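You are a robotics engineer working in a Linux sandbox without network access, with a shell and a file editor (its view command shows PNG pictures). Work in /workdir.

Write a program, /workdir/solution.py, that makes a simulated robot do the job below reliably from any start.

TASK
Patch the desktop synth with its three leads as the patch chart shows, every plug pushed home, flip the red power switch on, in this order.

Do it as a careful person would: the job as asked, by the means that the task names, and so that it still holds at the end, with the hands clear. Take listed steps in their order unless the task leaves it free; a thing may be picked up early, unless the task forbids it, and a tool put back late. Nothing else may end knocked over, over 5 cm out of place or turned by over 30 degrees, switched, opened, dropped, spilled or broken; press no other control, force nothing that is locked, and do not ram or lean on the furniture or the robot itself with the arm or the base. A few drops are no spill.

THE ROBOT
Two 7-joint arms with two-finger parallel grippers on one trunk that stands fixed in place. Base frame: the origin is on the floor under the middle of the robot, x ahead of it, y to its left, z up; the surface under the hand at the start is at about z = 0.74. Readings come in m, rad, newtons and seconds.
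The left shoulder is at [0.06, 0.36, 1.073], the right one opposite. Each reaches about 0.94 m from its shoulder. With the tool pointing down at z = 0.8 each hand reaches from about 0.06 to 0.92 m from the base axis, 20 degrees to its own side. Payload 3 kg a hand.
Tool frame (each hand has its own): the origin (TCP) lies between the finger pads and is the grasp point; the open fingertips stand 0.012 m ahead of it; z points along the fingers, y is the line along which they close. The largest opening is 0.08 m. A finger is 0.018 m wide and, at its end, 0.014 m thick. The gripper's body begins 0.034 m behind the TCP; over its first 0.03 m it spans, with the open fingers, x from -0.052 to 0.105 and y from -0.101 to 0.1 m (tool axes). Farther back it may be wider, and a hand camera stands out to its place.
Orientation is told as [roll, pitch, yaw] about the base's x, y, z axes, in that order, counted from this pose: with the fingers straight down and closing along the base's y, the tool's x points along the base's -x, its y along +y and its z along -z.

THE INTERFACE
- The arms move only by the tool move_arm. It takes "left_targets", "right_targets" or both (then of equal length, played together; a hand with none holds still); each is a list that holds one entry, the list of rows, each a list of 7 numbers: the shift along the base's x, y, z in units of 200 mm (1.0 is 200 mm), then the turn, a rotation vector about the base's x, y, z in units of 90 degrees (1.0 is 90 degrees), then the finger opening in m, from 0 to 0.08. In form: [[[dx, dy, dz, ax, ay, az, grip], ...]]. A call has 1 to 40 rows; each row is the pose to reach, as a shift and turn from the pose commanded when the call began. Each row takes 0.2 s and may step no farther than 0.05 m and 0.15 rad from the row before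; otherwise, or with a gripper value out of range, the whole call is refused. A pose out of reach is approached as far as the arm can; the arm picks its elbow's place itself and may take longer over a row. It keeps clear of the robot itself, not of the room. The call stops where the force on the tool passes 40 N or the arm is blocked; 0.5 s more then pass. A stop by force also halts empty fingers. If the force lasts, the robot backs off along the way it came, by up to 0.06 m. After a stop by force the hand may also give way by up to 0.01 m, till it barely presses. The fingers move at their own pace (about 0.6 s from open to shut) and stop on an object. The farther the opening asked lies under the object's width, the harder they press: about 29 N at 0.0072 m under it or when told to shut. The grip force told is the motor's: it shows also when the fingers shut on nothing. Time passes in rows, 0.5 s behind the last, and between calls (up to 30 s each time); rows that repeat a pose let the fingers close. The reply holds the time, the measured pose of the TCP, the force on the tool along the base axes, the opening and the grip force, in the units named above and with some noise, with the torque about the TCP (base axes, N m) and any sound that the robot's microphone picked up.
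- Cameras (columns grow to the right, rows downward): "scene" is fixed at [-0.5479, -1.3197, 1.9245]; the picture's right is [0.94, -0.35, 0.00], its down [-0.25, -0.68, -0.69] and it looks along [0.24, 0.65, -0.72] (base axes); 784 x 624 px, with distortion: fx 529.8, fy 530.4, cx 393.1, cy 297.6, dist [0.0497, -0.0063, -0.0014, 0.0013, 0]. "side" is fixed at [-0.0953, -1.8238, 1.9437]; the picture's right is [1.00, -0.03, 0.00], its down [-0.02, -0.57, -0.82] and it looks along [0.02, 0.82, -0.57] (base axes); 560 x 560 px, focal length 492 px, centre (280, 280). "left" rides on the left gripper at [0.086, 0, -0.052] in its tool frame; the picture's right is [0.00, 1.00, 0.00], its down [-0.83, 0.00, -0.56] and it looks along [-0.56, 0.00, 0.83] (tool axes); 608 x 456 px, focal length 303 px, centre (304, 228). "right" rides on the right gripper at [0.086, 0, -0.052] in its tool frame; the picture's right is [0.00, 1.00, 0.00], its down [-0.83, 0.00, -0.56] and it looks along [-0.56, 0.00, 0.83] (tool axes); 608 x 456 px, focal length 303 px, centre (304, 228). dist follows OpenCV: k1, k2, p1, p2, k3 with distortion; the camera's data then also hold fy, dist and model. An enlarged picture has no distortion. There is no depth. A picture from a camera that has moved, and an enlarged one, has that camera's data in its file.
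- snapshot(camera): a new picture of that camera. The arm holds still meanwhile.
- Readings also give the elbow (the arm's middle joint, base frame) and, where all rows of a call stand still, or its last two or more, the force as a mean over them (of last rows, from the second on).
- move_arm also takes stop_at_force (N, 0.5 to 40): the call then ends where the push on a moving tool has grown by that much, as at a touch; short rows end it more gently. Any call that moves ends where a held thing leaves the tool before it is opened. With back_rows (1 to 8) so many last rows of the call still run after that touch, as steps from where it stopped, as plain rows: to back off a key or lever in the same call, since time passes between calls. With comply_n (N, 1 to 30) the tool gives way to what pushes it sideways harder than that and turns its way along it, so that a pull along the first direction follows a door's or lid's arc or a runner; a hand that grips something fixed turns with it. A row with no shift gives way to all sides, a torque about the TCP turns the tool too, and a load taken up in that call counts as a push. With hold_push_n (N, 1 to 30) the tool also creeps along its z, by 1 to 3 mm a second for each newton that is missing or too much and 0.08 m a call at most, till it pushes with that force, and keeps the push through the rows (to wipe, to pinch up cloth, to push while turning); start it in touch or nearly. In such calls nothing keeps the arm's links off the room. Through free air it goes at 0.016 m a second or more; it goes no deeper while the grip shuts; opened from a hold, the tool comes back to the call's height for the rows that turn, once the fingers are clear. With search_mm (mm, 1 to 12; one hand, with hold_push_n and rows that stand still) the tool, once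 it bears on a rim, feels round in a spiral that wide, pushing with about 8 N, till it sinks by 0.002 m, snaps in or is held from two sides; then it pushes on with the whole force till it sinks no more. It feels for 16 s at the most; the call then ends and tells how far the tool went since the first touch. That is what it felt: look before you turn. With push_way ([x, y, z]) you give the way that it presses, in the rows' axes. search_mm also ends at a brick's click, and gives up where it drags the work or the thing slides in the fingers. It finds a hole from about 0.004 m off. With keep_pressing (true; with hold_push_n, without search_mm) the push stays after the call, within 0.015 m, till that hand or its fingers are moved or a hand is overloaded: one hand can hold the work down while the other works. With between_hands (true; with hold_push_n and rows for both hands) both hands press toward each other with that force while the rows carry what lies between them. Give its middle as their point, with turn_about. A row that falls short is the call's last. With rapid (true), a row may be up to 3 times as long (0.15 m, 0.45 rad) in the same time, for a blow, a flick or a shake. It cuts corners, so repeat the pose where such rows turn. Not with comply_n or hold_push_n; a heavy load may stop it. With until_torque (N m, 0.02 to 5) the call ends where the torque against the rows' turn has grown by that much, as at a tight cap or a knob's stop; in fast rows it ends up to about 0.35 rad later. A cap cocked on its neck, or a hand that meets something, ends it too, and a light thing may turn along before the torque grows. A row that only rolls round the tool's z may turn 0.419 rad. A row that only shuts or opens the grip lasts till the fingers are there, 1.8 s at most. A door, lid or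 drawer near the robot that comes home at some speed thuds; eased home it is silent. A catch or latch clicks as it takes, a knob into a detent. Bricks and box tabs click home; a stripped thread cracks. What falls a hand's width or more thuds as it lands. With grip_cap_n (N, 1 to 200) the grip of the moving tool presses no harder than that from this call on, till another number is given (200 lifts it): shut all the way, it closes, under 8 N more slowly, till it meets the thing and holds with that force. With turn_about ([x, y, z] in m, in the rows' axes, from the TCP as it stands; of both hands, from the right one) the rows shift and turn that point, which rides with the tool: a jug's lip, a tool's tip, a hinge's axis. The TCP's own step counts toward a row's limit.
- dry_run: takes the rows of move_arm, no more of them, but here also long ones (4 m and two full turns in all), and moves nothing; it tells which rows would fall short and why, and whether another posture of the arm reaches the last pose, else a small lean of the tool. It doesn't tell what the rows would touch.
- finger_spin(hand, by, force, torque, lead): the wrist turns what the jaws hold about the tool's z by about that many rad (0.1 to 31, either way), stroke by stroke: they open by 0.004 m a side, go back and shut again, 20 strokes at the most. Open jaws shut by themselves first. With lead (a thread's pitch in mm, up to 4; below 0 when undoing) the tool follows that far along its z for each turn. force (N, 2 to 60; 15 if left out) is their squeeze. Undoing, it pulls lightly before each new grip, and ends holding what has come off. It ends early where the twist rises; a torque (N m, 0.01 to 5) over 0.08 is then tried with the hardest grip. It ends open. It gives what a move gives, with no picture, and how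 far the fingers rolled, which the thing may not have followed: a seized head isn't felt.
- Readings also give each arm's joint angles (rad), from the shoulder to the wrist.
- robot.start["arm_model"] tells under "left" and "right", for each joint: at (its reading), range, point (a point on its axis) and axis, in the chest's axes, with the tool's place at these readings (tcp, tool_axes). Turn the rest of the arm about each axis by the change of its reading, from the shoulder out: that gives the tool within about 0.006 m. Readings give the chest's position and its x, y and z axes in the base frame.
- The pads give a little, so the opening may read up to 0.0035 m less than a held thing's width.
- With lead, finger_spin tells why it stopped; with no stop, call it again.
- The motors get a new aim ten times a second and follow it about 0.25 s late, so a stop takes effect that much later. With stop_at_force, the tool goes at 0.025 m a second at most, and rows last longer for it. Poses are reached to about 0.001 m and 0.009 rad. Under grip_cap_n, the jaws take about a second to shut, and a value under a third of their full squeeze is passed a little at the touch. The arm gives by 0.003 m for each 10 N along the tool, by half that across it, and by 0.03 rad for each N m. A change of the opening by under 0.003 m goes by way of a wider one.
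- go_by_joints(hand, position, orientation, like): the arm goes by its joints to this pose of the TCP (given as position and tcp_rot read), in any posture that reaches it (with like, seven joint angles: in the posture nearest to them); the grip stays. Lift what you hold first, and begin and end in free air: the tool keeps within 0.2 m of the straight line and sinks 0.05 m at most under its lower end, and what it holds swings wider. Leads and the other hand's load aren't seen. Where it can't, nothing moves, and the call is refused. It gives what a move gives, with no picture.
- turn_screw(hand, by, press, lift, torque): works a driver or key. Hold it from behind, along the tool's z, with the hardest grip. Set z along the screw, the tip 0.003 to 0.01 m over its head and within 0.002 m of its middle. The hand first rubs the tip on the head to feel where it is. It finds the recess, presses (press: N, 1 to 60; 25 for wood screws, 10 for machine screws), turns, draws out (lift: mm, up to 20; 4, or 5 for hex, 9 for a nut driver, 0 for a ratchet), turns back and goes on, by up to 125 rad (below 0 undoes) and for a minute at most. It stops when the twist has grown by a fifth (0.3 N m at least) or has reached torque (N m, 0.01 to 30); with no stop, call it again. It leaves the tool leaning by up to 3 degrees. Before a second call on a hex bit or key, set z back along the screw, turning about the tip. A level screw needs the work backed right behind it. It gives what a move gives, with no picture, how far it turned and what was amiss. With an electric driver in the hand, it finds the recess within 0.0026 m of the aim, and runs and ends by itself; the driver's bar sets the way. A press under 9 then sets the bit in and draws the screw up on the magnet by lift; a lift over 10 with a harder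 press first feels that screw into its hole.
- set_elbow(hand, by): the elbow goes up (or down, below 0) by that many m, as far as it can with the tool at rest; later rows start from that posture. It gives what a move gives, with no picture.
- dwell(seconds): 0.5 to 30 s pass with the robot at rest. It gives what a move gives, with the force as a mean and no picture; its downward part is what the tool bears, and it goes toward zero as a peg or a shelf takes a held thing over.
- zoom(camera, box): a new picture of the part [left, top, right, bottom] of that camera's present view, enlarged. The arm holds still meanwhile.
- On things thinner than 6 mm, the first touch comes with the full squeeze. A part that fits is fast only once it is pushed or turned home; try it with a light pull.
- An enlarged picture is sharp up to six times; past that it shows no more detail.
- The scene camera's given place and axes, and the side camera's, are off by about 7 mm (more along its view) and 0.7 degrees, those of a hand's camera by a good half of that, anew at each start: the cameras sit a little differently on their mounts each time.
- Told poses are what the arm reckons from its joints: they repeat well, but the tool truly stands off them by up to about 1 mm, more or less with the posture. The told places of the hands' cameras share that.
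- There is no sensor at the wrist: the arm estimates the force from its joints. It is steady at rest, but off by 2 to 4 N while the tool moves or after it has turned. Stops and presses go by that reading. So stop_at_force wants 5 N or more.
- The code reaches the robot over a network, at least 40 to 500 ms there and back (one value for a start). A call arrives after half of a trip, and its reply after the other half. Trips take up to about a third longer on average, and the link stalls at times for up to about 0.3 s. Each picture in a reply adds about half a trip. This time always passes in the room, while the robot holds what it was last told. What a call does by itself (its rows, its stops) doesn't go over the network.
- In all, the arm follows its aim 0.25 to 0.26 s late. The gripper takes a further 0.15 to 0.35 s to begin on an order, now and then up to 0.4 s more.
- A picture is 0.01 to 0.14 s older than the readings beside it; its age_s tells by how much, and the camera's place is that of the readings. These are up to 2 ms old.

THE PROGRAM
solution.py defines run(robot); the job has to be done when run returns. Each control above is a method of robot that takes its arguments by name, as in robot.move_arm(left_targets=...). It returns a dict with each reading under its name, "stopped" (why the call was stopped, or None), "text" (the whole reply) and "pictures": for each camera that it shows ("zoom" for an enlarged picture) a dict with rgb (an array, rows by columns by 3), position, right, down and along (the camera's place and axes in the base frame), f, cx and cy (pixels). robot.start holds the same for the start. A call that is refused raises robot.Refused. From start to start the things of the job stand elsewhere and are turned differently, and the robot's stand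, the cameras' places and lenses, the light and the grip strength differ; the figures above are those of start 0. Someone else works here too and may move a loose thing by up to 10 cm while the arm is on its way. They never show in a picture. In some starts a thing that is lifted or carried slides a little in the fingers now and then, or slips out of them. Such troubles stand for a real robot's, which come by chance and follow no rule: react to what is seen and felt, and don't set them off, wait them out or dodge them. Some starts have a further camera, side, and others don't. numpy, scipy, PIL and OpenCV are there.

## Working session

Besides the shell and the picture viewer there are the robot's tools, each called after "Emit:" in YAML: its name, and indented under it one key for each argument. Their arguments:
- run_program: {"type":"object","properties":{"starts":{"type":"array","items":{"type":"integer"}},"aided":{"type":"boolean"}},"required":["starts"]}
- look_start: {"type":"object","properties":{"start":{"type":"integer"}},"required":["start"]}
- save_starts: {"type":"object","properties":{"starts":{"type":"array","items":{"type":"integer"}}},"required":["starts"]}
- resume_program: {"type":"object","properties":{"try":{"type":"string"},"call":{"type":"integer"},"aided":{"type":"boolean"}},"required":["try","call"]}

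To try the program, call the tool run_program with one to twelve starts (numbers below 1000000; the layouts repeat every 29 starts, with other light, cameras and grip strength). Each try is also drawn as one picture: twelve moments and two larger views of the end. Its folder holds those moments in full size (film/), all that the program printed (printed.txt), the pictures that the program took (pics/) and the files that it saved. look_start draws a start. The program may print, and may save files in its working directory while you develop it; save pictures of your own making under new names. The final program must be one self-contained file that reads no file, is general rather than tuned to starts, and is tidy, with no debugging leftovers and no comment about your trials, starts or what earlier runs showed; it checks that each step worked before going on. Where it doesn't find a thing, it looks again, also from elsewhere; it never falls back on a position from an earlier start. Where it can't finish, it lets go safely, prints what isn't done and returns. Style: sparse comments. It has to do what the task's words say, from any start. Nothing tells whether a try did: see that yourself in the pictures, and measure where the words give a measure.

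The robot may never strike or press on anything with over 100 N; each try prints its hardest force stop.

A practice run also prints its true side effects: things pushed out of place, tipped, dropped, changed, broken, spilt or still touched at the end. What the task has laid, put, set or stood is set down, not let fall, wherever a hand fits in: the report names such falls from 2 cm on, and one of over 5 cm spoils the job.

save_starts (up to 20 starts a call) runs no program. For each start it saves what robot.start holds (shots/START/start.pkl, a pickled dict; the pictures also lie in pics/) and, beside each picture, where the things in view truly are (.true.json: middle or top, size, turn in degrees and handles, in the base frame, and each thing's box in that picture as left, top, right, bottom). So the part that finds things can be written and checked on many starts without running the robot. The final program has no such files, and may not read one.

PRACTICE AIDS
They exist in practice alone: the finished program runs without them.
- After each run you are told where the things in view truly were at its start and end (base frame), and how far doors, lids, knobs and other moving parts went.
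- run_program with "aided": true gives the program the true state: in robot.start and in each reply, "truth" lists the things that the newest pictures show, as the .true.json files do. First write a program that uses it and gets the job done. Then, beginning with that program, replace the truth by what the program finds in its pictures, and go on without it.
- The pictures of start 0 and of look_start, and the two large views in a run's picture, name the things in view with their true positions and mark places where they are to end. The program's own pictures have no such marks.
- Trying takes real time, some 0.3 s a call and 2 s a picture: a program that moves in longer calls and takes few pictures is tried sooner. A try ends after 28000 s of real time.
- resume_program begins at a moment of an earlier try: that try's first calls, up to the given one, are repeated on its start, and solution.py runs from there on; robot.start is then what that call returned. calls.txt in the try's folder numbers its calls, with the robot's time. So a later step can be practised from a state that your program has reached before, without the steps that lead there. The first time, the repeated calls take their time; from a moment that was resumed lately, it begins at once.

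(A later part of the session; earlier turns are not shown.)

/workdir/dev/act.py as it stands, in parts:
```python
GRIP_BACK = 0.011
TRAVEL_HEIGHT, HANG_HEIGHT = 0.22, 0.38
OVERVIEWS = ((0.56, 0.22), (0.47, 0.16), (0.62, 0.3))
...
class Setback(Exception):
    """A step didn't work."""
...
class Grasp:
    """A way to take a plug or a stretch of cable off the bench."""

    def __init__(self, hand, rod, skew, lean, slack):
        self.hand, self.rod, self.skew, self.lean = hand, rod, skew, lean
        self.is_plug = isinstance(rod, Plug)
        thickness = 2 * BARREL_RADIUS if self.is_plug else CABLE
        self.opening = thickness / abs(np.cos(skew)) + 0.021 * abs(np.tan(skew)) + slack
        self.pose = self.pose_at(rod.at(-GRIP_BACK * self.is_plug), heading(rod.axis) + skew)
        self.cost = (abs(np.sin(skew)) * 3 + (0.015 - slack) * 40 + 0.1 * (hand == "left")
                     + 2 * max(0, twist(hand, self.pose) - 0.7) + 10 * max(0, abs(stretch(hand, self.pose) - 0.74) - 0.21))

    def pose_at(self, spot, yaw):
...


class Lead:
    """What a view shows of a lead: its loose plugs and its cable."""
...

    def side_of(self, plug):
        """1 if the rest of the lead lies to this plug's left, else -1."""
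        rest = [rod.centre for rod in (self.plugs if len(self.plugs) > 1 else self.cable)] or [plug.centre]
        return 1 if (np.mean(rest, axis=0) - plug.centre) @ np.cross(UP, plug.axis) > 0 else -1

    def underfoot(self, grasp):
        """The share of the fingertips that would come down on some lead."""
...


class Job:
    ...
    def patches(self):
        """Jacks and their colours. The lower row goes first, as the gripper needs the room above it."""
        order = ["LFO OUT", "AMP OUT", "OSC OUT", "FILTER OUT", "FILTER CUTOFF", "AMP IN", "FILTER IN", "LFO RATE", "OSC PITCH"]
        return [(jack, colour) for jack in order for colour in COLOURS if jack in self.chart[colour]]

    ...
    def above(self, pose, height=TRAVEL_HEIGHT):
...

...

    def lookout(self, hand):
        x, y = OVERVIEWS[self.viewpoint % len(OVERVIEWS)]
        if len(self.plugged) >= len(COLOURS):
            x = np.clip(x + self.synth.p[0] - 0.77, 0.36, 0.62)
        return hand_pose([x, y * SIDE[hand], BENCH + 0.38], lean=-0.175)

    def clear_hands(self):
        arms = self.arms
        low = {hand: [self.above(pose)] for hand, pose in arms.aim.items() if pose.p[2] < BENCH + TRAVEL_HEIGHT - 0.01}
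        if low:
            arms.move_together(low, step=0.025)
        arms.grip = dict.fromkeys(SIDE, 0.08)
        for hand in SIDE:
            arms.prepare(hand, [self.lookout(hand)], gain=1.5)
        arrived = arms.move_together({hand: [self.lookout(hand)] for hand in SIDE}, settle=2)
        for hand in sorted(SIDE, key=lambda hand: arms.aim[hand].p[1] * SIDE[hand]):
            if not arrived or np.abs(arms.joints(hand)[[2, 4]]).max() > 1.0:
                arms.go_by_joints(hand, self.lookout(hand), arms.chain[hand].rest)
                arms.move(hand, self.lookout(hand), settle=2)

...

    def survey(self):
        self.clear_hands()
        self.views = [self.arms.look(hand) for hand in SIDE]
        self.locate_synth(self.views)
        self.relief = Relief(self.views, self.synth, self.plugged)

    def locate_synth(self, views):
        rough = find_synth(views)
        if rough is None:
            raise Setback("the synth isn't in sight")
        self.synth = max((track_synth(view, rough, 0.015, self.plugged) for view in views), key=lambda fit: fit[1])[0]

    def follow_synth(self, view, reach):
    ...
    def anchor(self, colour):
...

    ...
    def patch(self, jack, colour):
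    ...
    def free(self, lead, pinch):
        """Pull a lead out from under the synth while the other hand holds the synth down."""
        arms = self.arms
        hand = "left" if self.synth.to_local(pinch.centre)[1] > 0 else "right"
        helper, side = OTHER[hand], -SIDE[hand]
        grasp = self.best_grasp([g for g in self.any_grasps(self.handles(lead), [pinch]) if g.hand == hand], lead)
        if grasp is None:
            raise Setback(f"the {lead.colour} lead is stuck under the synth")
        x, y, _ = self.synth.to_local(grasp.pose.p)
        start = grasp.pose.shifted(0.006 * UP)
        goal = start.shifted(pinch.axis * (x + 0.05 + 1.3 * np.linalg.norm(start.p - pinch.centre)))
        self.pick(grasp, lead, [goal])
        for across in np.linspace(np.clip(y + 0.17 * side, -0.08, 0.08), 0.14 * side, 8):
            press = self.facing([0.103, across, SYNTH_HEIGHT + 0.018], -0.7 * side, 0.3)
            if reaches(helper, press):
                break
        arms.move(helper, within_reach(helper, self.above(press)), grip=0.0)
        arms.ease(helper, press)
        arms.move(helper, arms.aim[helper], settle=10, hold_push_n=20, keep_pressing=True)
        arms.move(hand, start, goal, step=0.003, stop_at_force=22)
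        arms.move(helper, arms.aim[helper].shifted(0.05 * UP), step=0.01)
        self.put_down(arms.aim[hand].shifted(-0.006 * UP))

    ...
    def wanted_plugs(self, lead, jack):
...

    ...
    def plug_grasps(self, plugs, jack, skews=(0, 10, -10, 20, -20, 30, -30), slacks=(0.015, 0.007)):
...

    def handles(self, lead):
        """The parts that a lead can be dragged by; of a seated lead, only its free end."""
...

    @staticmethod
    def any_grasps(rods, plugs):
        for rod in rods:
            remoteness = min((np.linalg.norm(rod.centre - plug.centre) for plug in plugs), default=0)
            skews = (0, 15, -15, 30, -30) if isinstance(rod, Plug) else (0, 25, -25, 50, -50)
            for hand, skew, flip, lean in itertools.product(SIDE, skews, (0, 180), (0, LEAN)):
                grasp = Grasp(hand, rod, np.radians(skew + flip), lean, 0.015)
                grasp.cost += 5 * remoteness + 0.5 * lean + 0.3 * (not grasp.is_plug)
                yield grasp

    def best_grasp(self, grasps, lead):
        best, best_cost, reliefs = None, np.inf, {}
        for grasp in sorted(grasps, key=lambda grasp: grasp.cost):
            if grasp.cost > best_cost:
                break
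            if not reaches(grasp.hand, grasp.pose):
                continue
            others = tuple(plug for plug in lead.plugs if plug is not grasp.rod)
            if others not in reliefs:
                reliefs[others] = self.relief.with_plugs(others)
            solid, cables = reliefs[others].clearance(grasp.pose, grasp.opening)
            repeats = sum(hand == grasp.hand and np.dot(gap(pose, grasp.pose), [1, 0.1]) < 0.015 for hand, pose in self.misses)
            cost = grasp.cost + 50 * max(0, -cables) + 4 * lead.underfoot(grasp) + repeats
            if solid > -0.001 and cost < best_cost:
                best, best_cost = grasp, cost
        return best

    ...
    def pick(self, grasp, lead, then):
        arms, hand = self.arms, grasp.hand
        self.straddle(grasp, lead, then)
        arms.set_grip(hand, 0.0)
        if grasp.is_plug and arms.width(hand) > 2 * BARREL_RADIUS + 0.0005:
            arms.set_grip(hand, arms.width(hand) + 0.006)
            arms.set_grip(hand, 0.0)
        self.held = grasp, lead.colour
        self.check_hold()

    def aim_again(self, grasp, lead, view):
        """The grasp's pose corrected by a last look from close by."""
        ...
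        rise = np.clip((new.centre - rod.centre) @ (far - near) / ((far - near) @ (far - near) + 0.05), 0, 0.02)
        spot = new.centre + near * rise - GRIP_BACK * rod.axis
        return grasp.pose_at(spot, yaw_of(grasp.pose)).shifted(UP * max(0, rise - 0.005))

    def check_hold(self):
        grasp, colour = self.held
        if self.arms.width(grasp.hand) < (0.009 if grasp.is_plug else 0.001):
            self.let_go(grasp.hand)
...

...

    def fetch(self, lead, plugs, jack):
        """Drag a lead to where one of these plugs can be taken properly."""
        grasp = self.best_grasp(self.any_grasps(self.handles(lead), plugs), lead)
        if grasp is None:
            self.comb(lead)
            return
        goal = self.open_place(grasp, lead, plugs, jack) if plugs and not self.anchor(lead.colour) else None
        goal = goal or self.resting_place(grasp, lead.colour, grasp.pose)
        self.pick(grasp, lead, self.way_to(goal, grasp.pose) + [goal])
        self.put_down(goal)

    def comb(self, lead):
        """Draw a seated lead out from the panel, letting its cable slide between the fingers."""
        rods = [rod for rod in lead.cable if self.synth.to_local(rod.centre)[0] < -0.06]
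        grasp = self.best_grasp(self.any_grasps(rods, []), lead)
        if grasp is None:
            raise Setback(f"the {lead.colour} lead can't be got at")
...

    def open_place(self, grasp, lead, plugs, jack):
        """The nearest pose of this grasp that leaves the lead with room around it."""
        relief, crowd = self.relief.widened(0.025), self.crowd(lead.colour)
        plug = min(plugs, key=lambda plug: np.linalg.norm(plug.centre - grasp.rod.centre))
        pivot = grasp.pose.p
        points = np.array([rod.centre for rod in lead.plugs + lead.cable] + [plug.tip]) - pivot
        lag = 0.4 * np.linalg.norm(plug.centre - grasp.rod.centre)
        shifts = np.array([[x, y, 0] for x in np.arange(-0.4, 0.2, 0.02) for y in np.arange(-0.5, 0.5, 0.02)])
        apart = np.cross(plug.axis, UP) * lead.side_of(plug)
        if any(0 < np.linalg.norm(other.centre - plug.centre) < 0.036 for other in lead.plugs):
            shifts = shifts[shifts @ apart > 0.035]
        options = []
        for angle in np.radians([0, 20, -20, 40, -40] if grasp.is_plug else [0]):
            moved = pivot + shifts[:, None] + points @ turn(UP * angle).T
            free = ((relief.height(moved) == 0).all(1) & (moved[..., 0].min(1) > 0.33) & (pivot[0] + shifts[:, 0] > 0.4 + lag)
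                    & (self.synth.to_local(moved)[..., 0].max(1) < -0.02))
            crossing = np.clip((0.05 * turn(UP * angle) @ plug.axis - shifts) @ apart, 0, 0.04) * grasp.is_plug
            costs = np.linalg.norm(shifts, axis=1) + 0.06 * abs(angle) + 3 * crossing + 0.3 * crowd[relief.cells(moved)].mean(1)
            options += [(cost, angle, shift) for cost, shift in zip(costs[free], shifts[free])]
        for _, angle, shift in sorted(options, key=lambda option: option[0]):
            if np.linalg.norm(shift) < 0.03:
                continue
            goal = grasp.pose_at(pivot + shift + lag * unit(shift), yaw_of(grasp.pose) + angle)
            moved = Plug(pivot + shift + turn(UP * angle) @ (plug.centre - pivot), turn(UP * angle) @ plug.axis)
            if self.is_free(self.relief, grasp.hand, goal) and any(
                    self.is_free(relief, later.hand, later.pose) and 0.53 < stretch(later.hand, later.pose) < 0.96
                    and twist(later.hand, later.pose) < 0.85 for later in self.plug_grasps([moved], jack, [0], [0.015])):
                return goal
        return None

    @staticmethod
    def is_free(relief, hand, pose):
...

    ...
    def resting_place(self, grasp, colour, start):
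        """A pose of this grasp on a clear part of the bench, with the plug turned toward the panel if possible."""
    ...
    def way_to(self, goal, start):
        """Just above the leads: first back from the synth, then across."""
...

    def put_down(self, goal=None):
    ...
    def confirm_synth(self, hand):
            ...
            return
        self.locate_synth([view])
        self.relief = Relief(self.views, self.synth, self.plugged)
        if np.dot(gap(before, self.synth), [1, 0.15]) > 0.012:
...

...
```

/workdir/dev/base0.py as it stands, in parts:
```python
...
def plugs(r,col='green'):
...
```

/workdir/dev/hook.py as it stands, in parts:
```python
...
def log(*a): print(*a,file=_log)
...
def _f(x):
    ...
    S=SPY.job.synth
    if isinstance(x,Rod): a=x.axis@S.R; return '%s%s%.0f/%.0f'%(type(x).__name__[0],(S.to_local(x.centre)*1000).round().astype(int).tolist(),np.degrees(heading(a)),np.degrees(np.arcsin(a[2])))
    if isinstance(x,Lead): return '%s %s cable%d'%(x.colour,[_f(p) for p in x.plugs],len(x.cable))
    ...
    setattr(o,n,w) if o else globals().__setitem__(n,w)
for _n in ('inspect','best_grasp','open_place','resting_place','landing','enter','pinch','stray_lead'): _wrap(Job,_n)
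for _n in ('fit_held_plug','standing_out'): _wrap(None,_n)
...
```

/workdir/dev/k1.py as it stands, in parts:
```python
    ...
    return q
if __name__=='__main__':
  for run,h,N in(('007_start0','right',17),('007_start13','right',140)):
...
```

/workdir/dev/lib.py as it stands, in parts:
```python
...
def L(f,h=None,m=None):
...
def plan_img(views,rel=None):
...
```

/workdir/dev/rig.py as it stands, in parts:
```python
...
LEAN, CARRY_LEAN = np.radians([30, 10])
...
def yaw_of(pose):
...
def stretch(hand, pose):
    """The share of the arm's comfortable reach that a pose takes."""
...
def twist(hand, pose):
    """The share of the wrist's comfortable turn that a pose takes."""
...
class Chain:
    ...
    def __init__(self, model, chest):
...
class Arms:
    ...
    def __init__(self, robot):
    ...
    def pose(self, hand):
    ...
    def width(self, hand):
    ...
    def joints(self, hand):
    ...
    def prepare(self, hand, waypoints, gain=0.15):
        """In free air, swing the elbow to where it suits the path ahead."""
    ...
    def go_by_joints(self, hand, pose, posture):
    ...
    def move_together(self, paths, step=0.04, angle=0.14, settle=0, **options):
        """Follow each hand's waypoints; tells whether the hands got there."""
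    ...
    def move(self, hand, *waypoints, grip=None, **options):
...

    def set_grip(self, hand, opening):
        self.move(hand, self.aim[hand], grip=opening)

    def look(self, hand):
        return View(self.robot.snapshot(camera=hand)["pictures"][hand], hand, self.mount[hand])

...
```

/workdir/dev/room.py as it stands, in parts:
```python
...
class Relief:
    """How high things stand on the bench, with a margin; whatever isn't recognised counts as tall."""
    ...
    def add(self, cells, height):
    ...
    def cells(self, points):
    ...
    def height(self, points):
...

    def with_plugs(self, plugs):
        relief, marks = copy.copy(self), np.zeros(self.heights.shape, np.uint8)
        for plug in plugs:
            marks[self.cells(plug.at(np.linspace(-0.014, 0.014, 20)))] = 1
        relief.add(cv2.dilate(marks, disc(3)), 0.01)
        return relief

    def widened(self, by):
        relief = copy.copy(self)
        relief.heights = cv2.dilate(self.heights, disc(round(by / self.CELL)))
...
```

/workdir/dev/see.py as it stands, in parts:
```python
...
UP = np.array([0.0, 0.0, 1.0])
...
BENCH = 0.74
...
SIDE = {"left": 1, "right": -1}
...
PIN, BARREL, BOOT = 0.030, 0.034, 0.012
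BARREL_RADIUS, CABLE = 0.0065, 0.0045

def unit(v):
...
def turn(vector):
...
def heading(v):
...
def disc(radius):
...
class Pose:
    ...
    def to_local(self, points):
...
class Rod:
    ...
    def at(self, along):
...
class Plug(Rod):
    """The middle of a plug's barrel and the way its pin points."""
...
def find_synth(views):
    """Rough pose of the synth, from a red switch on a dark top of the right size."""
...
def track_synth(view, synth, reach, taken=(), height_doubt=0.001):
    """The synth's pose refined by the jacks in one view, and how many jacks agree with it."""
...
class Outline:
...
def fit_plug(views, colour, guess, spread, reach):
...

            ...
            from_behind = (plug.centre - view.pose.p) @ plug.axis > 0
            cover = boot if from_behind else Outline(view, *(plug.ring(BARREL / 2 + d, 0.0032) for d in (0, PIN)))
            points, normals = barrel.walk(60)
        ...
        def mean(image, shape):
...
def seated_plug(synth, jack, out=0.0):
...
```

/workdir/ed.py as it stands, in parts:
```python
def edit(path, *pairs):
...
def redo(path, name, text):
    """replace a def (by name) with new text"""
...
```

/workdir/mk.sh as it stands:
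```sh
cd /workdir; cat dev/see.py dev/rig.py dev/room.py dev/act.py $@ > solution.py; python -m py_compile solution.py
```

```bash
cd /workdir && python - <<'E'
from ed import *
redo('dev/rig.py','set_grip','''    def set_grip(self, hand, opening):
        for _ in range(3):
            if self.move(hand, self.aim[hand], grip=opening):
                return
''')
redo('dev/room.py','with_plugs','''    def with_plugs(self, plugs):
        relief = copy.copy(self)
        for rear, front, radius in ((-0.014, 0.014, 3), (-0.03, 0.044, 2)):
            marks = np.zeros(self.heights.shape, np.uint8)
            for plug in plugs:
                marks[self.cells(plug.at(np.arange(rear, front, 0.001)))] = 1
            relief.add(cv2.dilate(marks, disc(radius)), 0.01)
        return relief
''')
A='dev/act.py'
edit(A,'''    def __init__(self, hand, rod, skew, lean, slack):
        self.hand, self.rod, self.skew, self.lean = hand, rod, skew, lean
        self.is_plug = isinstance(rod, Plug)
        thickness = 2 * BARREL_RADIUS if self.is_plug else CABLE
        self.opening = thickness / abs(np.cos(skew)) + 0.021 * abs(np.tan(skew)) + slack
        self.pose = self.pose_at(rod.at(-GRIP_BACK * self.is_plug), heading(rod.axis) + skew)
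''','''    def __init__(self, hand, rod, skew, lean, slack, by_pin=False):
        self.hand, self.rod, self.skew, self.lean = hand, rod, skew, lean
        self.is_plug = isinstance(rod, Plug)
        self.along, self.thickness = 0.0, CABLE
        if self.is_plug:
            self.along, self.thickness = ((BARREL + PIN) / 2, 2 * PIN_RADIUS) if by_pin else (-GRIP_BACK, 2 * BARREL_RADIUS)
        self.opening = self.thickness / abs(np.cos(skew)) + 0.021 * abs(np.tan(skew)) + slack
        self.pose = self.pose_at(rod.at(self.along), heading(rod.axis) + skew)
''',
'''        rest = [rod.centre for rod in (self.plugs if len(self.plugs) > 1 else self.cable)] or [plug.centre]
        return 1 if (np.mean(rest, axis=0) - plug.centre) @ np.cross(UP, plug.axis) > 0 else -1
''','''        rest = np.mean([rod.centre for rod in self.plugs + self.cable], axis=0)
        return 1 if (rest - plug.centre) @ np.cross(UP, plug.axis) > 0 else -1

    def plug_of(self, rod):
        """The plug that a part of the lead runs to."""
        return min(self.plugs, key=lambda plug: np.linalg.norm(plug.at(np.arange(0, -0.12, -0.004)) - rod.centre, axis=1).min())

    def parting(self, plug):
        """The way across this plug that leads off the other one, and whether the two lie too close for the fingers."""
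        across = np.cross(plug.axis, UP)
        for other in self.plugs:
            if other is not plug:
                offset = plug.centre - other.centre
                return across * np.sign(offset @ across), np.linalg.norm(offset) < 0.036
        return across * self.side_of(plug), False
''',
'''    def lookout(self, hand):
        x, y = OVERVIEWS[self.viewpoint % len(OVERVIEWS)]
''','''    def lookout(self, hand, viewpoint):
        x, y = OVERVIEWS[viewpoint % len(OVERVIEWS)]
''',
'''        if grasp.is_plug and arms.width(hand) > 2 * BARREL_RADIUS + 0.0005:''',
'''        if grasp.is_plug and arms.width(hand) > grasp.thickness + 0.0005:''',
'''- GRIP_BACK * rod.axis
''','''+ grasp.along * rod.axis
''',
'''< (0.009 if grasp.is_plug else 0.001):''','''< grasp.thickness - 0.004:''',
'''        self.locate_synth([view])
        self.relief =''','''        if not self.locate_synth([view]):
            raise Setback("the synth isn't in sight")
        self.relief =''')
redo(A,'clear_hands','''    def clear_hands(self, viewpoint=0):
        arms = self.arms
        low = {hand: [self.above(pose)] for hand, pose in arms.aim.items() if pose.p[2] < BENCH + TRAVEL_HEIGHT - 0.01}
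        if low:
            arms.move_together(low, step=0.025)
        arms.grip = dict.fromkeys(SIDE, 0.08)
        lookouts = {hand: self.lookout(hand, viewpoint) for hand in SIDE}
        for hand in SIDE:
            arms.prepare(hand, [lookouts[hand]], gain=1.5)
        arrived = arms.move_together({hand: [lookouts[hand]] for hand in SIDE}, settle=2)
        for hand in sorted(SIDE, key=lambda hand: arms.aim[hand].p[1] * SIDE[hand]):
            if not arrived or np.abs(arms.joints(hand)[[2, 4]]).max() > 1.0:
                arms.go_by_joints(hand, lookouts[hand], arms.chain[hand].rest)
                arms.move(hand, lookouts[hand], settle=2)
''')
redo(A,'survey','''    def survey(self):
        for viewpoint in range(self.viewpoint, self.viewpoint + len(OVERVIEWS)):
            self.clear_hands(viewpoint)
            self.views = [self.arms.look(hand) for hand in SIDE]
            if self.locate_synth(self.views):
                self.relief = Relief(self.views, self.synth, self.plugged)
                return
        raise Setback("the synth isn't in sight")
''')
redo(A,'locate_synth','''    def locate_synth(self, views):
        rough = find_synth(views)
        if rough:
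            self.synth = max((track_synth(view, rough, 0.015, self.plugged) for view in views), key=lambda fit: fit[1])[0]
        return rough is not None
''')
redo(A,'any_grasps','''    def any_grasps(rods, plugs):
        for rod in rods:
            remoteness = min((np.linalg.norm(rod.centre - plug.centre) for plug in plugs), default=0)
            holds = [(skew, False) for skew in (0, 25, -25, 50, -50)]
            if isinstance(rod, Plug):
                holds = [(skew, False) for skew in (0, 15, -15, 30, -30)] + [(0, True)]
            for hand, (skew, by_pin), flip, lean in itertools.product(SIDE, holds, (0, 180), (0, LEAN)):
                grasp = Grasp(hand, rod, np.radians(skew + flip), lean, 0.011 if by_pin else 0.015, by_pin)
                grasp.cost += 5 * remoteness + 0.5 * lean + 0.3 * (not grasp.is_plug)
                yield grasp
''')
redo(A,'fetch','''    def fetch(self, lead, plugs, jack):
        """Drag a lead to where one of these plugs can be taken properly."""
        options = []
        for focus in [[plug] for plug in lead.plugs] or [[]]:
            grasp = self.best_grasp(self.any_grasps(self.handles(lead), focus), lead)
            if grasp:
                found = plugs and not self.anchor(lead.colour) and self.open_place(grasp, lead, plugs, jack)
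                cost, goal = found or (1, self.resting_place(grasp, lead.colour, grasp.pose))
                options.append((cost + 0.1 * grasp.cost, grasp, goal))
        if not options:
            self.comb(lead)
            return
        _, grasp, goal = min(options, key=lambda option: option[0])
        self.pick(grasp, lead, self.way_to(goal, grasp.pose) + [goal])
        self.put_down(goal)
''')
redo(A,'open_place','''    def open_place(self, grasp, lead, plugs, jack):
        """The nearest pose of this grasp that leaves the lead with room around it, after its cost; or None."""
        relief, crowd = self.relief.widened(0.025), self.crowd(lead.colour)
        nearest, pivot = lead.plug_of(grasp.rod), grasp.pose.p
        plug = nearest if nearest in plugs else plugs[0]
        points = np.array([rod.centre for rod in lead.plugs + lead.cable] + [plug.tip]) - pivot
        lag = 0.4 * np.linalg.norm(plug.centre - grasp.rod.centre)
        shifts = np.array([[x, y, 0] for x in np.arange(-0.4, 0.2, 0.02) for y in np.arange(-0.5, 0.5, 0.02)])
        apart, close = lead.parting(nearest)
        if close:
            shifts = shifts[shifts @ apart > 0.035 + 0.7 * np.linalg.norm(nearest.centre - grasp.rod.centre)]
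        options = []
        for angle in np.radians([0, 20, -20, 40, -40] if grasp.is_plug else [0]):
            moved = pivot + shifts[:, None] + points @ turn(UP * angle).T
            free = ((relief.height(moved) == 0).all(1) & (moved[..., 0].min(1) > 0.33) & (pivot[0] + shifts[:, 0] > 0.4 + lag)
                    & (self.synth.to_local(moved)[..., 0].max(1) < -0.02) & (np.linalg.norm(shifts, axis=1) > 0.03))
            crossing = np.clip((0.05 * turn(UP * angle) @ nearest.axis - shifts) @ apart + 0.02, 0, 0.06)
            costs = np.linalg.norm(shifts, axis=1) + 0.06 * abs(angle) + 3 * crossing + 0.3 * crowd[relief.cells(moved)].mean(1)
            options += [(cost, angle, shift) for cost, shift in zip(costs[free], shifts[free])]
        for cost, angle, shift in sorted(options, key=lambda option: option[0]):
            goal = grasp.pose_at(pivot + shift + lag * unit(shift), yaw_of(grasp.pose) + angle)
            moved = Plug(pivot + shift + turn(UP * angle) @ (plug.centre - pivot), turn(UP * angle) @ plug.axis)
            if plug is not nearest:
                # The far plug follows a sideways pull only by half.
                moved = Plug(plug.centre + shift - apart * np.clip(shift @ apart / 2, 0, 0.08), plug.axis)
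            if self.is_free(self.relief, grasp.hand, goal) and any(
                    self.is_free(relief, later.hand, later.pose) and 0.53 < stretch(later.hand, later.pose) < 0.96
                    and twist(later.hand, later.pose) < 0.85 for later in self.plug_grasps([moved], jack, [0], [0.015])):
                return cost, goal
        return None
''')
edit(A,'''            cost = grasp.cost + 50 * max(0, -cables) + 4 * lead.underfoot(grasp) + repeats
            if solid > -0.001 and cost < best_cost:
                best, best_cost = grasp, cost
''','''            grasp.cost += 50 * max(0, -cables) + 4 * lead.underfoot(grasp) + repeats
            if solid > -0.001 and grasp.cost < best_cost:
                best, best_cost = grasp, grasp.cost
''')
edit('dev/see.py','BARREL_RADIUS, CABLE = 0.0065, 0.0045','BARREL_RADIUS, PIN_RADIUS, CABLE = 0.0065, 0.0032, 0.0045','BARREL / 2 + d, 0.0032','BARREL / 2 + d, PIN_RADIUS')
edit('dev/hook.py',"'pinch','stray_lead'): _wrap","'pinch','stray_lead'): _wrap")
E
cat > dev/f1.py <<'E'
# offline: what would patch() do at a logged inspect?  args: run call colour jack
import sys
exec(open('/workdir/dev/lib.py').read())
class Stop(Exception): pass
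def fm(J,x):
    S=J.synth
    if isinstance(x,Grasp): return 'G(%s %s skew%.0f lean%.0f along%.0f c%.1f)'%(x.hand,fm(J,x.rod),np.degrees(x.skew),np.degrees(x.lean),x.along*1000,x.cost)
    if isinstance(x,Rod): a=x.axis@S.R; return '%s%s%.0f'%(type(x).__name__[0],(S.to_local(x.centre)*1000).round().astype(int).tolist()[:2],np.degrees(heading(a)))
    if isinstance(x,Pose): return '%s%.0f'%((S.to_local(x.p)*1000).round().astype(int).tolist()[:2],np.degrees(yaw_of(x)-heading(S.R[:,0])))
def case(run,n,colour,jack):
    fs=[f for f in sorted(glob.glob(f'/workdir/runs/{run}/p[0-9]*.pkl')) if int(f[-7:-4])<=n]
    z=L(fs[-1]); vs=[v for v in map(L,fs[-8:]) if v.d['who'].startswith('survey')][-2:]
    J=Job.__new__(Job); J.synth=Pose(*z.d['synth']); J.plugged=z.d['plugged']; J.views=vs; J.misses=[]; J.viewpoint=0
    J.chart=dict(yellow=('OSC OUT','FILTER IN'),green=('LFO OUT','FILTER CUTOFF'),purple=('FILTER OUT','AMP IN'))
    J.relief=Relief(vs,J.synth,J.plugged)
    lead=Lead(z,colour,[seated_plug(J.synth,j) for j,c in J.plugged.items() if c==colour],J.relief)
    t=time.time(); plugs=J.wanted_plugs(lead,jack)
    print(run,n,[fm(J,p)+('*' if p in plugs else '') for p in lead.plugs],end=' ')
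    g=J.best_grasp(J.plug_grasps(plugs,jack),lead)
    if g: print('direct',fm(J,g)); return J,lead
    J.pick=lambda g,*a: print('fetch',fm(J,g),end=' '); J.put_down=lambda goal: print('->',fm(J,goal),'%.1fs'%(time.time()-t)); J.comb=lambda l: print('comb')
    J.fetch(lead,plugs,jack); return J,lead
if __name__=='__main__':
    import re
    for run in sys.argv[1:]:
        for l in open(f'/workdir/runs/{run}/log.txt'):
            m=re.match(r"# (\d+) t\d+ inspect (\w+) -> \w+ \['P.*', 'P",l)
            if m: case(run,int(m[1]),m[2],dict(yellow='OSC OUT',green='LFO OUT',purple='FILTER OUT')[m[2]])
E
sh mk.sh dev/hook.py && python dev/f1.py 012_start7 012_start8 012_start3 012_start9 012_start6 012_start12 012_start13 009_start2 009_start4
```

```text
012_start7 24 ['P[-151, 81]108*', 'P[-111, 93]108'] direct G(right P[-151, 81]108 skew0 lean30 along-11 c0.0)
012_start7 56 ['P[33, -245]-27*', 'P[51, -207]-26'] fetch G(right R[-77, -197]159 skew180 lean0 along0 c0.9) -> [-238, -143]-21 0.3s
012_start7 77 ['P[30, -243]-28*', 'P[49, -206]-26'] fetch G(right R[-83, -193]159 skew180 lean0 along0 c0.9) -> [-245, -138]-21 0.3s
012_start7 99 ['P[-107, -182]-35', 'P[-118, -194]-28*'] fetch G(right R[-163, -139]141 skew180 lean0 along0 c0.7) -> [-143, -12]-39 0.3s
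012_start7 118 ['P[-201, -198]-31', 'P[-192, -172]-2*'] fetch G(right P[-192, -172]-2 skew0 lean0 along32 c0.2) -> [-154, -133]-2 0.3s
012_start7 137 ['P[-268, -243]-36', 'P[-257, -220]-8*'] fetch G(right P[-268, -243]-36 skew0 lean0 along32 c0.2) -> [-250, -312]-36 0.3s
012_start7 156 ['P[-280, -304]-40', 'P[-267, -282]-13*'] fetch G(right P[-267, -282]-13 skew0 lean0 along32 c0.2) -> [-230, -250]-13 0.3s
012_start7 175 ['P[-305, -335]-14*', 'P[-318, -357]-39'] fetch G(right P[-305, -335]-14 skew0 lean0 along32 c0.2) -> [-248, -306]-14 0.3s
012_start7 194 ['P[-188, -307]-64', 'P[-198, -325]-50*'] fetch G(right R[-231, -286]135 skew180 lean0 along0 c0.6) -> [-336, -319]-45 0.3s
012_start7 207 ['P[-189, -307]-64', 'P[-199, -325]-50*'] fetch G(right R[-231, -286]135 skew180 lean0 along0 c0.6) -> [-316, -348]-45 0.3s
012_start7 226 ['P[-230, -238]-61*', 'P[-185, -195]-52'] direct G(left P[-230, -238]-61 skew0 lean30 along-11 c0.1)
012_start7 264 ['P[-74, 244]-38', 'P[-48, 277]-38*'] direct G(left P[-48, 277]-38 skew0 lean30 along-11 c0.1)
012_start8 24 ['P[-116, 40]76', 'P[-157, 50]76*'] direct G(right P[-157, 50]76 skew0 lean30 along-11 c0.0)
012_start8 61 ['P[46, -222]31*', 'P[68, -258]32*'] fetch G(right P[68, -258]32 skew0 lean0 along-11 c0.0) -> [-98, -213]32 0.3s
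012_start8 82 ['P[-88, -207]36*', 'P[-99, -233]6*'] direct G(right P[-99, -233]6 skew30 lean30 along-11 c1.8)
012_start8 97 ['P[-80, -216]17*', 'P[-98, -235]-12*'] fetch G(right P[-80, -216]17 skew0 lean0 along32 c0.2) -> [-64, -164]17 0.3s
012_start8 111 ['P[-65, -234]6*', 'P[-88, -248]-19*'] fetch G(right P[-65, -234]6 skew0 lean0 along32 c0.2) -> [-51, -190]6 0.3s
012_start8 127 ['P[-84, -256]-34*', 'P[-49, -230]-1*'] direct G(right P[-49, -230]-1 skew0 lean30 along-11 c0.0)
012_start8 160 ['P[67, 241]-9*', 'P[60, 200]-9'] direct G(left P[67, 241]-9 skew-30 lean30 along-11 c1.6)
012_start3 24 ['P[-152, -32]123', 'P[-187, -55]123*'] direct G(right P[-187, -55]123 skew0 lean30 along-11 c0.0)
012_start3 56 ['P[-5, -250]35', 'P[19, -284]35*'] fetch G(right P[-5, -250]35 skew0 lean0 along-11 c0.0) -> [-134, -153]35 0.3s
012_start3 77 ['P[-101, -209]38', 'P[-61, -294]16*'] fetch G(right P[-101, -209]38 skew0 lean0 along-11 c0.0) -> [-118, -119]38 0.3s
012_start3 96 ['P[-178, -174]56', 'P[-122, -282]21*'] direct G(right P[-122, -282]21 skew0 lean30 along-11 c0.1)
012_start3 136 ['P[123, 269]34*', 'P[147, 234]34'] fetch G(left P[123, 269]34 skew0 lean30 along32 c0.7) -> [-53, 311]54 0.3s
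012_start3 163 ['P[-170, 283]57*', 'P[57, 209]17'] direct G(left P[-170, 283]57 skew0 lean30 along-11 c0.1)
012_start9 24 ['P[-96, -81]126*', 'P[-63, -56]127'] fetch G(right P[-96, -81]126 skew0 lean0 along32 c0.2) -> [-194, -68]126 0.3s
012_start9 51 ['P[-158, -31]80*', 'P[-132, -46]98'] fetch G(right R[-166, -73]75 skew0 lean0 along0 c0.5) -> [-248, -36]75 0.4s
012_start9 70 ['P[-163, -31]65*', 'P[-182, -53]101'] fetch G(right P[-163, -31]65 skew0 lean0 along32 c0.2) -> [-124, -38]65 0.3s
012_start9 112 ['P[111, -287]51*', 'P[79, -260]51*'] direct G(right P[111, -287]51 skew30 lean30 along-11 c1.5)
012_start9 149 ['P[-25, 261]17*', 'P[-13, 221]17'] direct G(left P[-25, 261]17 skew0 lean30 along-11 c0.1)
012_start6 24 ['P[-133, -31]110*', 'P[-94, -17]110'] direct G(right P[-133, -31]110 skew0 lean30 along-11 c0.0)
012_start6 59 ['P[53, -266]3*', 'P[50, -224]3'] direct G(right P[53, -266]3 skew0 lean30 along-11 c0.0)
012_start6 99 ['P[3, 225]12', 'P[-5, 267]12*'] direct G(left P[-5, 267]12 skew0 lean30 along-11 c0.1)
012_start12 24 ['P[-132, 49]96', 'P[-174, 45]96*'] direct G(right P[-174, 45]96 skew0 lean30 along-11 c0.0)
012_start12 61 ['P[-41, -252]14', 'P[-31, -293]14*'] fetch G(right P[-41, -252]14 skew0 lean0 along-11 c0.0) -> [-152, -172]14 0.4s
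012_start12 82 ['P[-183, -329]6*', 'P[-179, -277]10'] direct G(left P[-183, -329]6 skew0 lean30 along-11 c0.1)
012_start12 118 ['P[63, 208]-11', 'P[71, 250]-11*'] direct G(left P[71, 250]-11 skew-20 lean30 along-11 c1.2)
012_start13 24 ['P[-48, 90]105', 'P[-88, 79]105*'] fetch G(right R[-45, -82]139 skew205 lean30 along0 c2.7) -> [-192, -85]-16 0.5s
012_start13 43 ['P[-101, 84]71', 'P[-234, 82]109*'] direct G(right P[-234, 82]109 skew0 lean30 along-11 c0.0)
012_start13 81 ['P[-4, -226]-10*', 'P[3, -185]-10'] direct G(right P[-4, -226]-10 skew10 lean30 along-11 c0.5)
012_start13 119 ['P[-13, 236]16', 'P[-25, 276]16*'] direct G(left P[-25, 276]16 skew0 lean30 along-11 c0.1)
009_start2 24 ['P[-213, -34]79*', 'P[-172, -42]79'] direct G(right P[-213, -34]79 skew0 lean30 along-11 c0.0)
009_start2 55 ['P[-77, -187]18', 'P[-64, -228]18*'] direct G(right P[-64, -228]18 skew0 lean30 along-11 c0.0)
009_start2 84 ['P[-34, 242]-39', 'P[-7, 275]-39*'] fetch G(left P[-34, 242]-39 skew0 lean0 along-11 c0.1) -> [-147, 52]-79 0.7s
009_start2 101 ['P[-88, 234]-42*', 'P[-78, 266]-9'] fetch G(left P[-88, 234]-42 skew0 lean0 along32 c0.3) -> [-83, 172]-22 0.5s
009_start2 114 ['P[-85, 233]-36*', 'P[-78, 265]-11'] fetch G(left P[-85, 233]-36 skew0 lean0 along32 c0.3) -> [-99, 174]-16 0.5s
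009_start2 127 ['P[-84, 231]-35*', 'P[-79, 265]-10'] fetch G(left P[-84, 231]-35 skew0 lean0 along32 c0.3) -> [-78, 172]-35 0.5s
009_start2 140 ['P[-83, 232]-38*', 'P[-74, 270]-7'] direct G(right P[-83, 232]-38 skew10 lean30 along-11 c1.3)
009_start4 24 ['P[-111, -7]108*', 'P[-71, 6]109'] fetch G(right P[-111, -7]108 skew0 lean0 along32 c0.2) -> [-181, 20]108 0.3s
009_start4 42 ['P[-171, -12]109*', 'P[-76, 9]87'] direct G(right P[-171, -12]109 skew0 lean30 along-11 c0.0)
009_start4 71 ['P[87, -228]2*', 'P[86, -186]1'] fetch G(right R[-49, -186]3 skew0 lean0 along0 c1.0) -> [-267, -142]3 0.3s
009_start4 91 ['P[-123, -241]2*', 'P[-121, -210]1'] fetch G(right P[-123, -241]2 skew0 lean0 along32 c0.2) -> [-89, -279]2 0.3s
009_start4 122 ['P[-6, 203]-25', 'P[11, 241]-25*'] direct G(left P[11, 241]-25 skew0 lean30 along-11 c0.1)
```

```bash
cd /workdir && python - <<'E'
from ed import *
A='dev/act.py'
redo(A,'side_of','''    def side_of(self, plug):
        """1 if the lead curls round to this plug's left, else -1."""
        rest = [other.at(-0.1) for other in self.plugs if other is not plug] or [rod.centre for rod in self.cable + [plug]]
        return 1 if (np.mean(rest, axis=0) - plug.centre) @ np.cross(UP, plug.axis) > 0 else -1
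''')
edit(A,'3 * crossing + 0.3 * crowd','3 * crossing + 0.8 * crowd')
E
sh mk.sh dev/hook.py && python dev/f1.py 012_start7 012_start8 012_start3 012_start9 012_start12 012_start13 009_start2 009_start4 | grep -v 'direct.*c0.[01]'
```

```text
012_start7 56 ['P[33, -245]-27*', 'P[51, -207]-26'] fetch G(right R[-77, -197]159 skew180 lean0 along0 c0.9) -> [-238, -143]-21 0.3s
012_start7 77 ['P[30, -243]-28*', 'P[49, -206]-26'] fetch G(right R[-83, -193]159 skew180 lean0 along0 c0.9) -> [-245, -138]-21 0.3s
012_start7 99 ['P[-107, -182]-35', 'P[-118, -194]-28*'] fetch G(right R[-163, -139]141 skew180 lean0 along0 c0.7) -> [-189, 14]-39 0.3s
012_start7 118 ['P[-201, -198]-31', 'P[-192, -172]-2*'] fetch G(right P[-192, -172]-2 skew0 lean0 along32 c0.2) -> [-154, -133]-2 0.3s
012_start7 137 ['P[-268, -243]-36', 'P[-257, -220]-8*'] fetch G(right P[-268, -243]-36 skew0 lean0 along32 c0.2) -> [-250, -312]-36 0.3s
012_start7 156 ['P[-280, -304]-40', 'P[-267, -282]-13*'] fetch G(right P[-267, -282]-13 skew0 lean0 along32 c0.2) -> [-230, -250]-13 0.2s
012_start7 175 ['P[-305, -335]-14*', 'P[-318, -357]-39'] fetch G(right P[-305, -335]-14 skew0 lean0 along32 c0.2) -> [-248, -306]-14 0.3s
012_start7 194 ['P[-188, -307]-64', 'P[-198, -325]-50*'] fetch G(right R[-231, -286]135 skew180 lean0 along0 c0.6) -> [-336, -319]-45 0.3s
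012_start7 207 ['P[-189, -307]-64', 'P[-199, -325]-50*'] fetch G(right R[-231, -286]135 skew180 lean0 along0 c0.6) -> [-316, -348]-45 0.3s
012_start8 61 ['P[46, -222]31', 'P[68, -258]32*'] fetch G(right P[68, -258]32 skew0 lean0 along-11 c0.0) -> [-98, -213]32 0.3s
012_start8 82 ['P[-88, -207]36*', 'P[-99, -233]6'] fetch G(right P[-88, -207]36 skew0 lean0 along32 c0.2) -> [-101, -166]36 0.3s
012_start8 97 ['P[-80, -216]17*', 'P[-98, -235]-12'] fetch G(right P[-80, -216]17 skew0 lean0 along32 c0.2) -> [-64, -164]17 0.3s
012_start8 111 ['P[-65, -234]6*', 'P[-88, -248]-19'] fetch G(right P[-65, -234]6 skew0 lean0 along32 c0.2) -> [-51, -190]6 0.3s
012_start8 160 ['P[67, 241]-9*', 'P[60, 200]-9'] direct G(left P[67, 241]-9 skew-30 lean30 along-11 c1.6)
012_start3 56 ['P[-5, -250]35', 'P[19, -284]35*'] fetch G(right P[-5, -250]35 skew0 lean0 along-11 c0.0) -> [-134, -153]35 0.3s
012_start3 77 ['P[-101, -209]38', 'P[-61, -294]16*'] fetch G(right P[-101, -209]38 skew0 lean0 along-11 c0.0) -> [-118, -119]38 0.3s
012_start3 136 ['P[123, 269]34*', 'P[147, 234]34'] fetch G(left P[123, 269]34 skew0 lean30 along32 c0.7) -> [-56, 351]74 0.3s
012_start9 24 ['P[-96, -81]126*', 'P[-63, -56]127'] fetch G(right P[-96, -81]126 skew0 lean0 along32 c0.2) -> [-194, -68]126 0.3s
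012_start9 51 ['P[-158, -31]80*', 'P[-132, -46]98'] fetch G(right R[-166, -73]75 skew0 lean0 along0 c0.5) -> [-248, -36]75 0.4s
012_start9 70 ['P[-163, -31]65*', 'P[-182, -53]101'] fetch G(right P[-163, -31]65 skew0 lean0 along32 c0.2) -> [-124, -38]65 0.3s
012_start9 112 ['P[111, -287]51*', 'P[79, -260]51'] direct G(right P[111, -287]51 skew30 lean30 along-11 c1.5)
012_start12 61 ['P[-41, -252]14', 'P[-31, -293]14*'] fetch G(right P[-41, -252]14 skew0 lean0 along-11 c0.0) -> [-152, -172]14 0.4s
012_start12 118 ['P[63, 208]-11', 'P[71, 250]-11*'] direct G(left P[71, 250]-11 skew-20 lean30 along-11 c1.2)
012_start13 24 ['P[-48, 90]105', 'P[-88, 79]105*'] fetch G(right R[-45, -82]139 skew205 lean30 along0 c2.7) -> [-192, -85]-16 0.5s
012_start13 81 ['P[-4, -226]-10*', 'P[3, -185]-10'] direct G(right P[-4, -226]-10 skew10 lean30 along-11 c0.5)
009_start2 84 ['P[-34, 242]-39', 'P[-7, 275]-39*'] fetch G(left P[-34, 242]-39 skew0 lean0 along-11 c0.1) -> [-246, -49]-39 0.6s
009_start2 101 ['P[-88, 234]-42*', 'P[-78, 266]-9'] fetch G(left P[-88, 234]-42 skew0 lean0 along32 c0.3) -> [-203, 170]-22 0.5s
009_start2 114 ['P[-85, 233]-36*', 'P[-78, 265]-11'] fetch G(left P[-85, 233]-36 skew0 lean0 along32 c0.3) -> [-159, 193]-16 0.5s
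009_start2 127 ['P[-84, 231]-35*', 'P[-79, 265]-10'] fetch G(left P[-84, 231]-35 skew0 lean0 along32 c0.3) -> [-157, 150]-15 0.6s
009_start2 140 ['P[-83, 232]-38*', 'P[-74, 270]-7'] direct G(right P[-83, 232]-38 skew10 lean30 along-11 c1.3)
009_start4 24 ['P[-111, -7]108*', 'P[-71, 6]109'] fetch G(right P[-111, -7]108 skew0 lean0 along32 c0.2) -> [-181, 20]108 0.3s
009_start4 71 ['P[87, -228]2*', 'P[86, -186]1'] fetch G(right R[-49, -186]3 skew0 lean0 along0 c1.0) -> [-267, -142]3 0.3s
009_start4 91 ['P[-123, -241]2*', 'P[-121, -210]1'] fetch G(right P[-123, -241]2 skew0 lean0 along32 c0.2) -> [-89, -279]2 0.3s
```

```bash
cd /workdir && python - <<'E'
from ed import *
A='dev/act.py'
edit(A,'''            costs = np.linalg.norm(shifts, axis=1) + 0.06 * abs(angle) + 3 * crossing + 0.8 * crowd[relief.cells(moved)].mean(1)
''','''            crowding = sum(share * crowd[relief.cells(moved - (1 - share) * shifts[:, None])].mean(1) for share in (1, 0.7, 0.4))
            costs = np.linalg.norm(shifts, axis=1) + 0.06 * abs(angle) + 3 * crossing + 0.6 * crowding
''')
E
sh mk.sh dev/hook.py && python dev/f1.py 012_start7 009_start2 | grep -E ' (99|84|101) '; cat > dev/f2.py <<'E'
import sys
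__name__='x'
exec(open('/workdir/dev/f1.py').read())
c=sys.argv[3]
J,lead=case(sys.argv[1],int(sys.argv[2]),c,sys.argv[4] if len(sys.argv)>4 else dict(yellow='OSC OUT',green='LFO OUT',purple='FILTER OUT')[c])
cv2.imwrite('/workdir/v/a.png',plan_img(J.views,J.relief)[::-1,::-1])
E
python dev/f2.py 009_start2 84 purple
```

```text
012_start7 99 ['P[-107, -182]-35', 'P[-118, -194]-28*'] fetch G(right R[-163, -139]141 skew180 lean0 along0 c0.7) -> [-189, 14]-39 0.3s
009_start2 84 ['P[-34, 242]-39', 'P[-7, 275]-39*'] fetch G(left P[-34, 242]-39 skew0 lean0 along-11 c0.1) -> [-168, 53]-79 0.8s
009_start2 101 ['P[-88, 234]-42*', 'P[-78, 266]-9'] fetch G(left P[-88, 234]-42 skew0 lean0 along32 c0.3) -> [-205, 290]-22 0.5s
009_start2 84 ['P[-34, 242]-39', 'P[-7, 275]-39*'] fetch G(left P[-34, 242]-39 skew0 lean0 along-11 c0.1) -> [-168, 53]-79 0.7s
```

View /workdir/v/a.png

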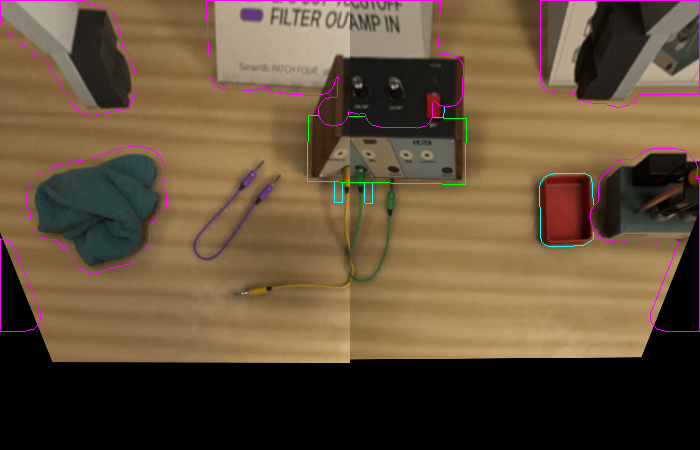

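```bash
cd /workdir && sed -i 's/+ 3 \* crossing + 0.6/+ 2 * crossing + 0.6/' dev/act.py && sh mk.sh dev/hook.py && python dev/f1.py 012_start7 009_start2 012_start3 012_start12 012_start8| grep -E ' (99|84|101|56|61|77) '; cp dev/act.py dev/act_013.py
```

```text
012_start7 56 ['P[33, -245]-27*', 'P[51, -207]-26'] fetch G(right R[-77, -197]159 skew180 lean0 along0 c0.9) -> [-238, -143]-21 0.3s
012_start7 77 ['P[30, -243]-28*', 'P[49, -206]-26'] fetch G(right R[-83, -193]159 skew180 lean0 along0 c0.9) -> [-245, -138]-21 0.4s
012_start7 99 ['P[-107, -182]-35', 'P[-118, -194]-28*'] fetch G(right R[-163, -139]141 skew180 lean0 along0 c0.7) -> [-189, 14]-39 0.3s
009_start2 84 ['P[-34, 242]-39', 'P[-7, 275]-39*'] fetch G(left P[-7, 275]-39 skew0 lean0 along-11 c0.1) -> [-217, 318]-19 0.7s
009_start2 101 ['P[-88, 234]-42*', 'P[-78, 266]-9'] fetch G(left P[-88, 234]-42 skew0 lean0 along32 c0.3) -> [-205, 290]-22 0.5s
012_start3 56 ['P[-5, -250]35', 'P[19, -284]35*'] fetch G(right P[-5, -250]35 skew0 lean0 along-11 c0.0) -> [-134, -153]35 0.4s
012_start3 77 ['P[-101, -209]38', 'P[-61, -294]16*'] fetch G(right P[-101, -209]38 skew0 lean0 along-11 c0.0) -> [-118, -119]38 0.3s
012_start12 61 ['P[-41, -252]14', 'P[-31, -293]14*'] fetch G(right P[-41, -252]14 skew0 lean0 along-11 c0.0) -> [-152, -172]14 0.4s
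012_start8 61 ['P[46, -222]31', 'P[68, -258]32*'] fetch G(right P[68, -258]32 skew0 lean0 along-11 c0.0) -> [-98, -213]32 0.4s
```

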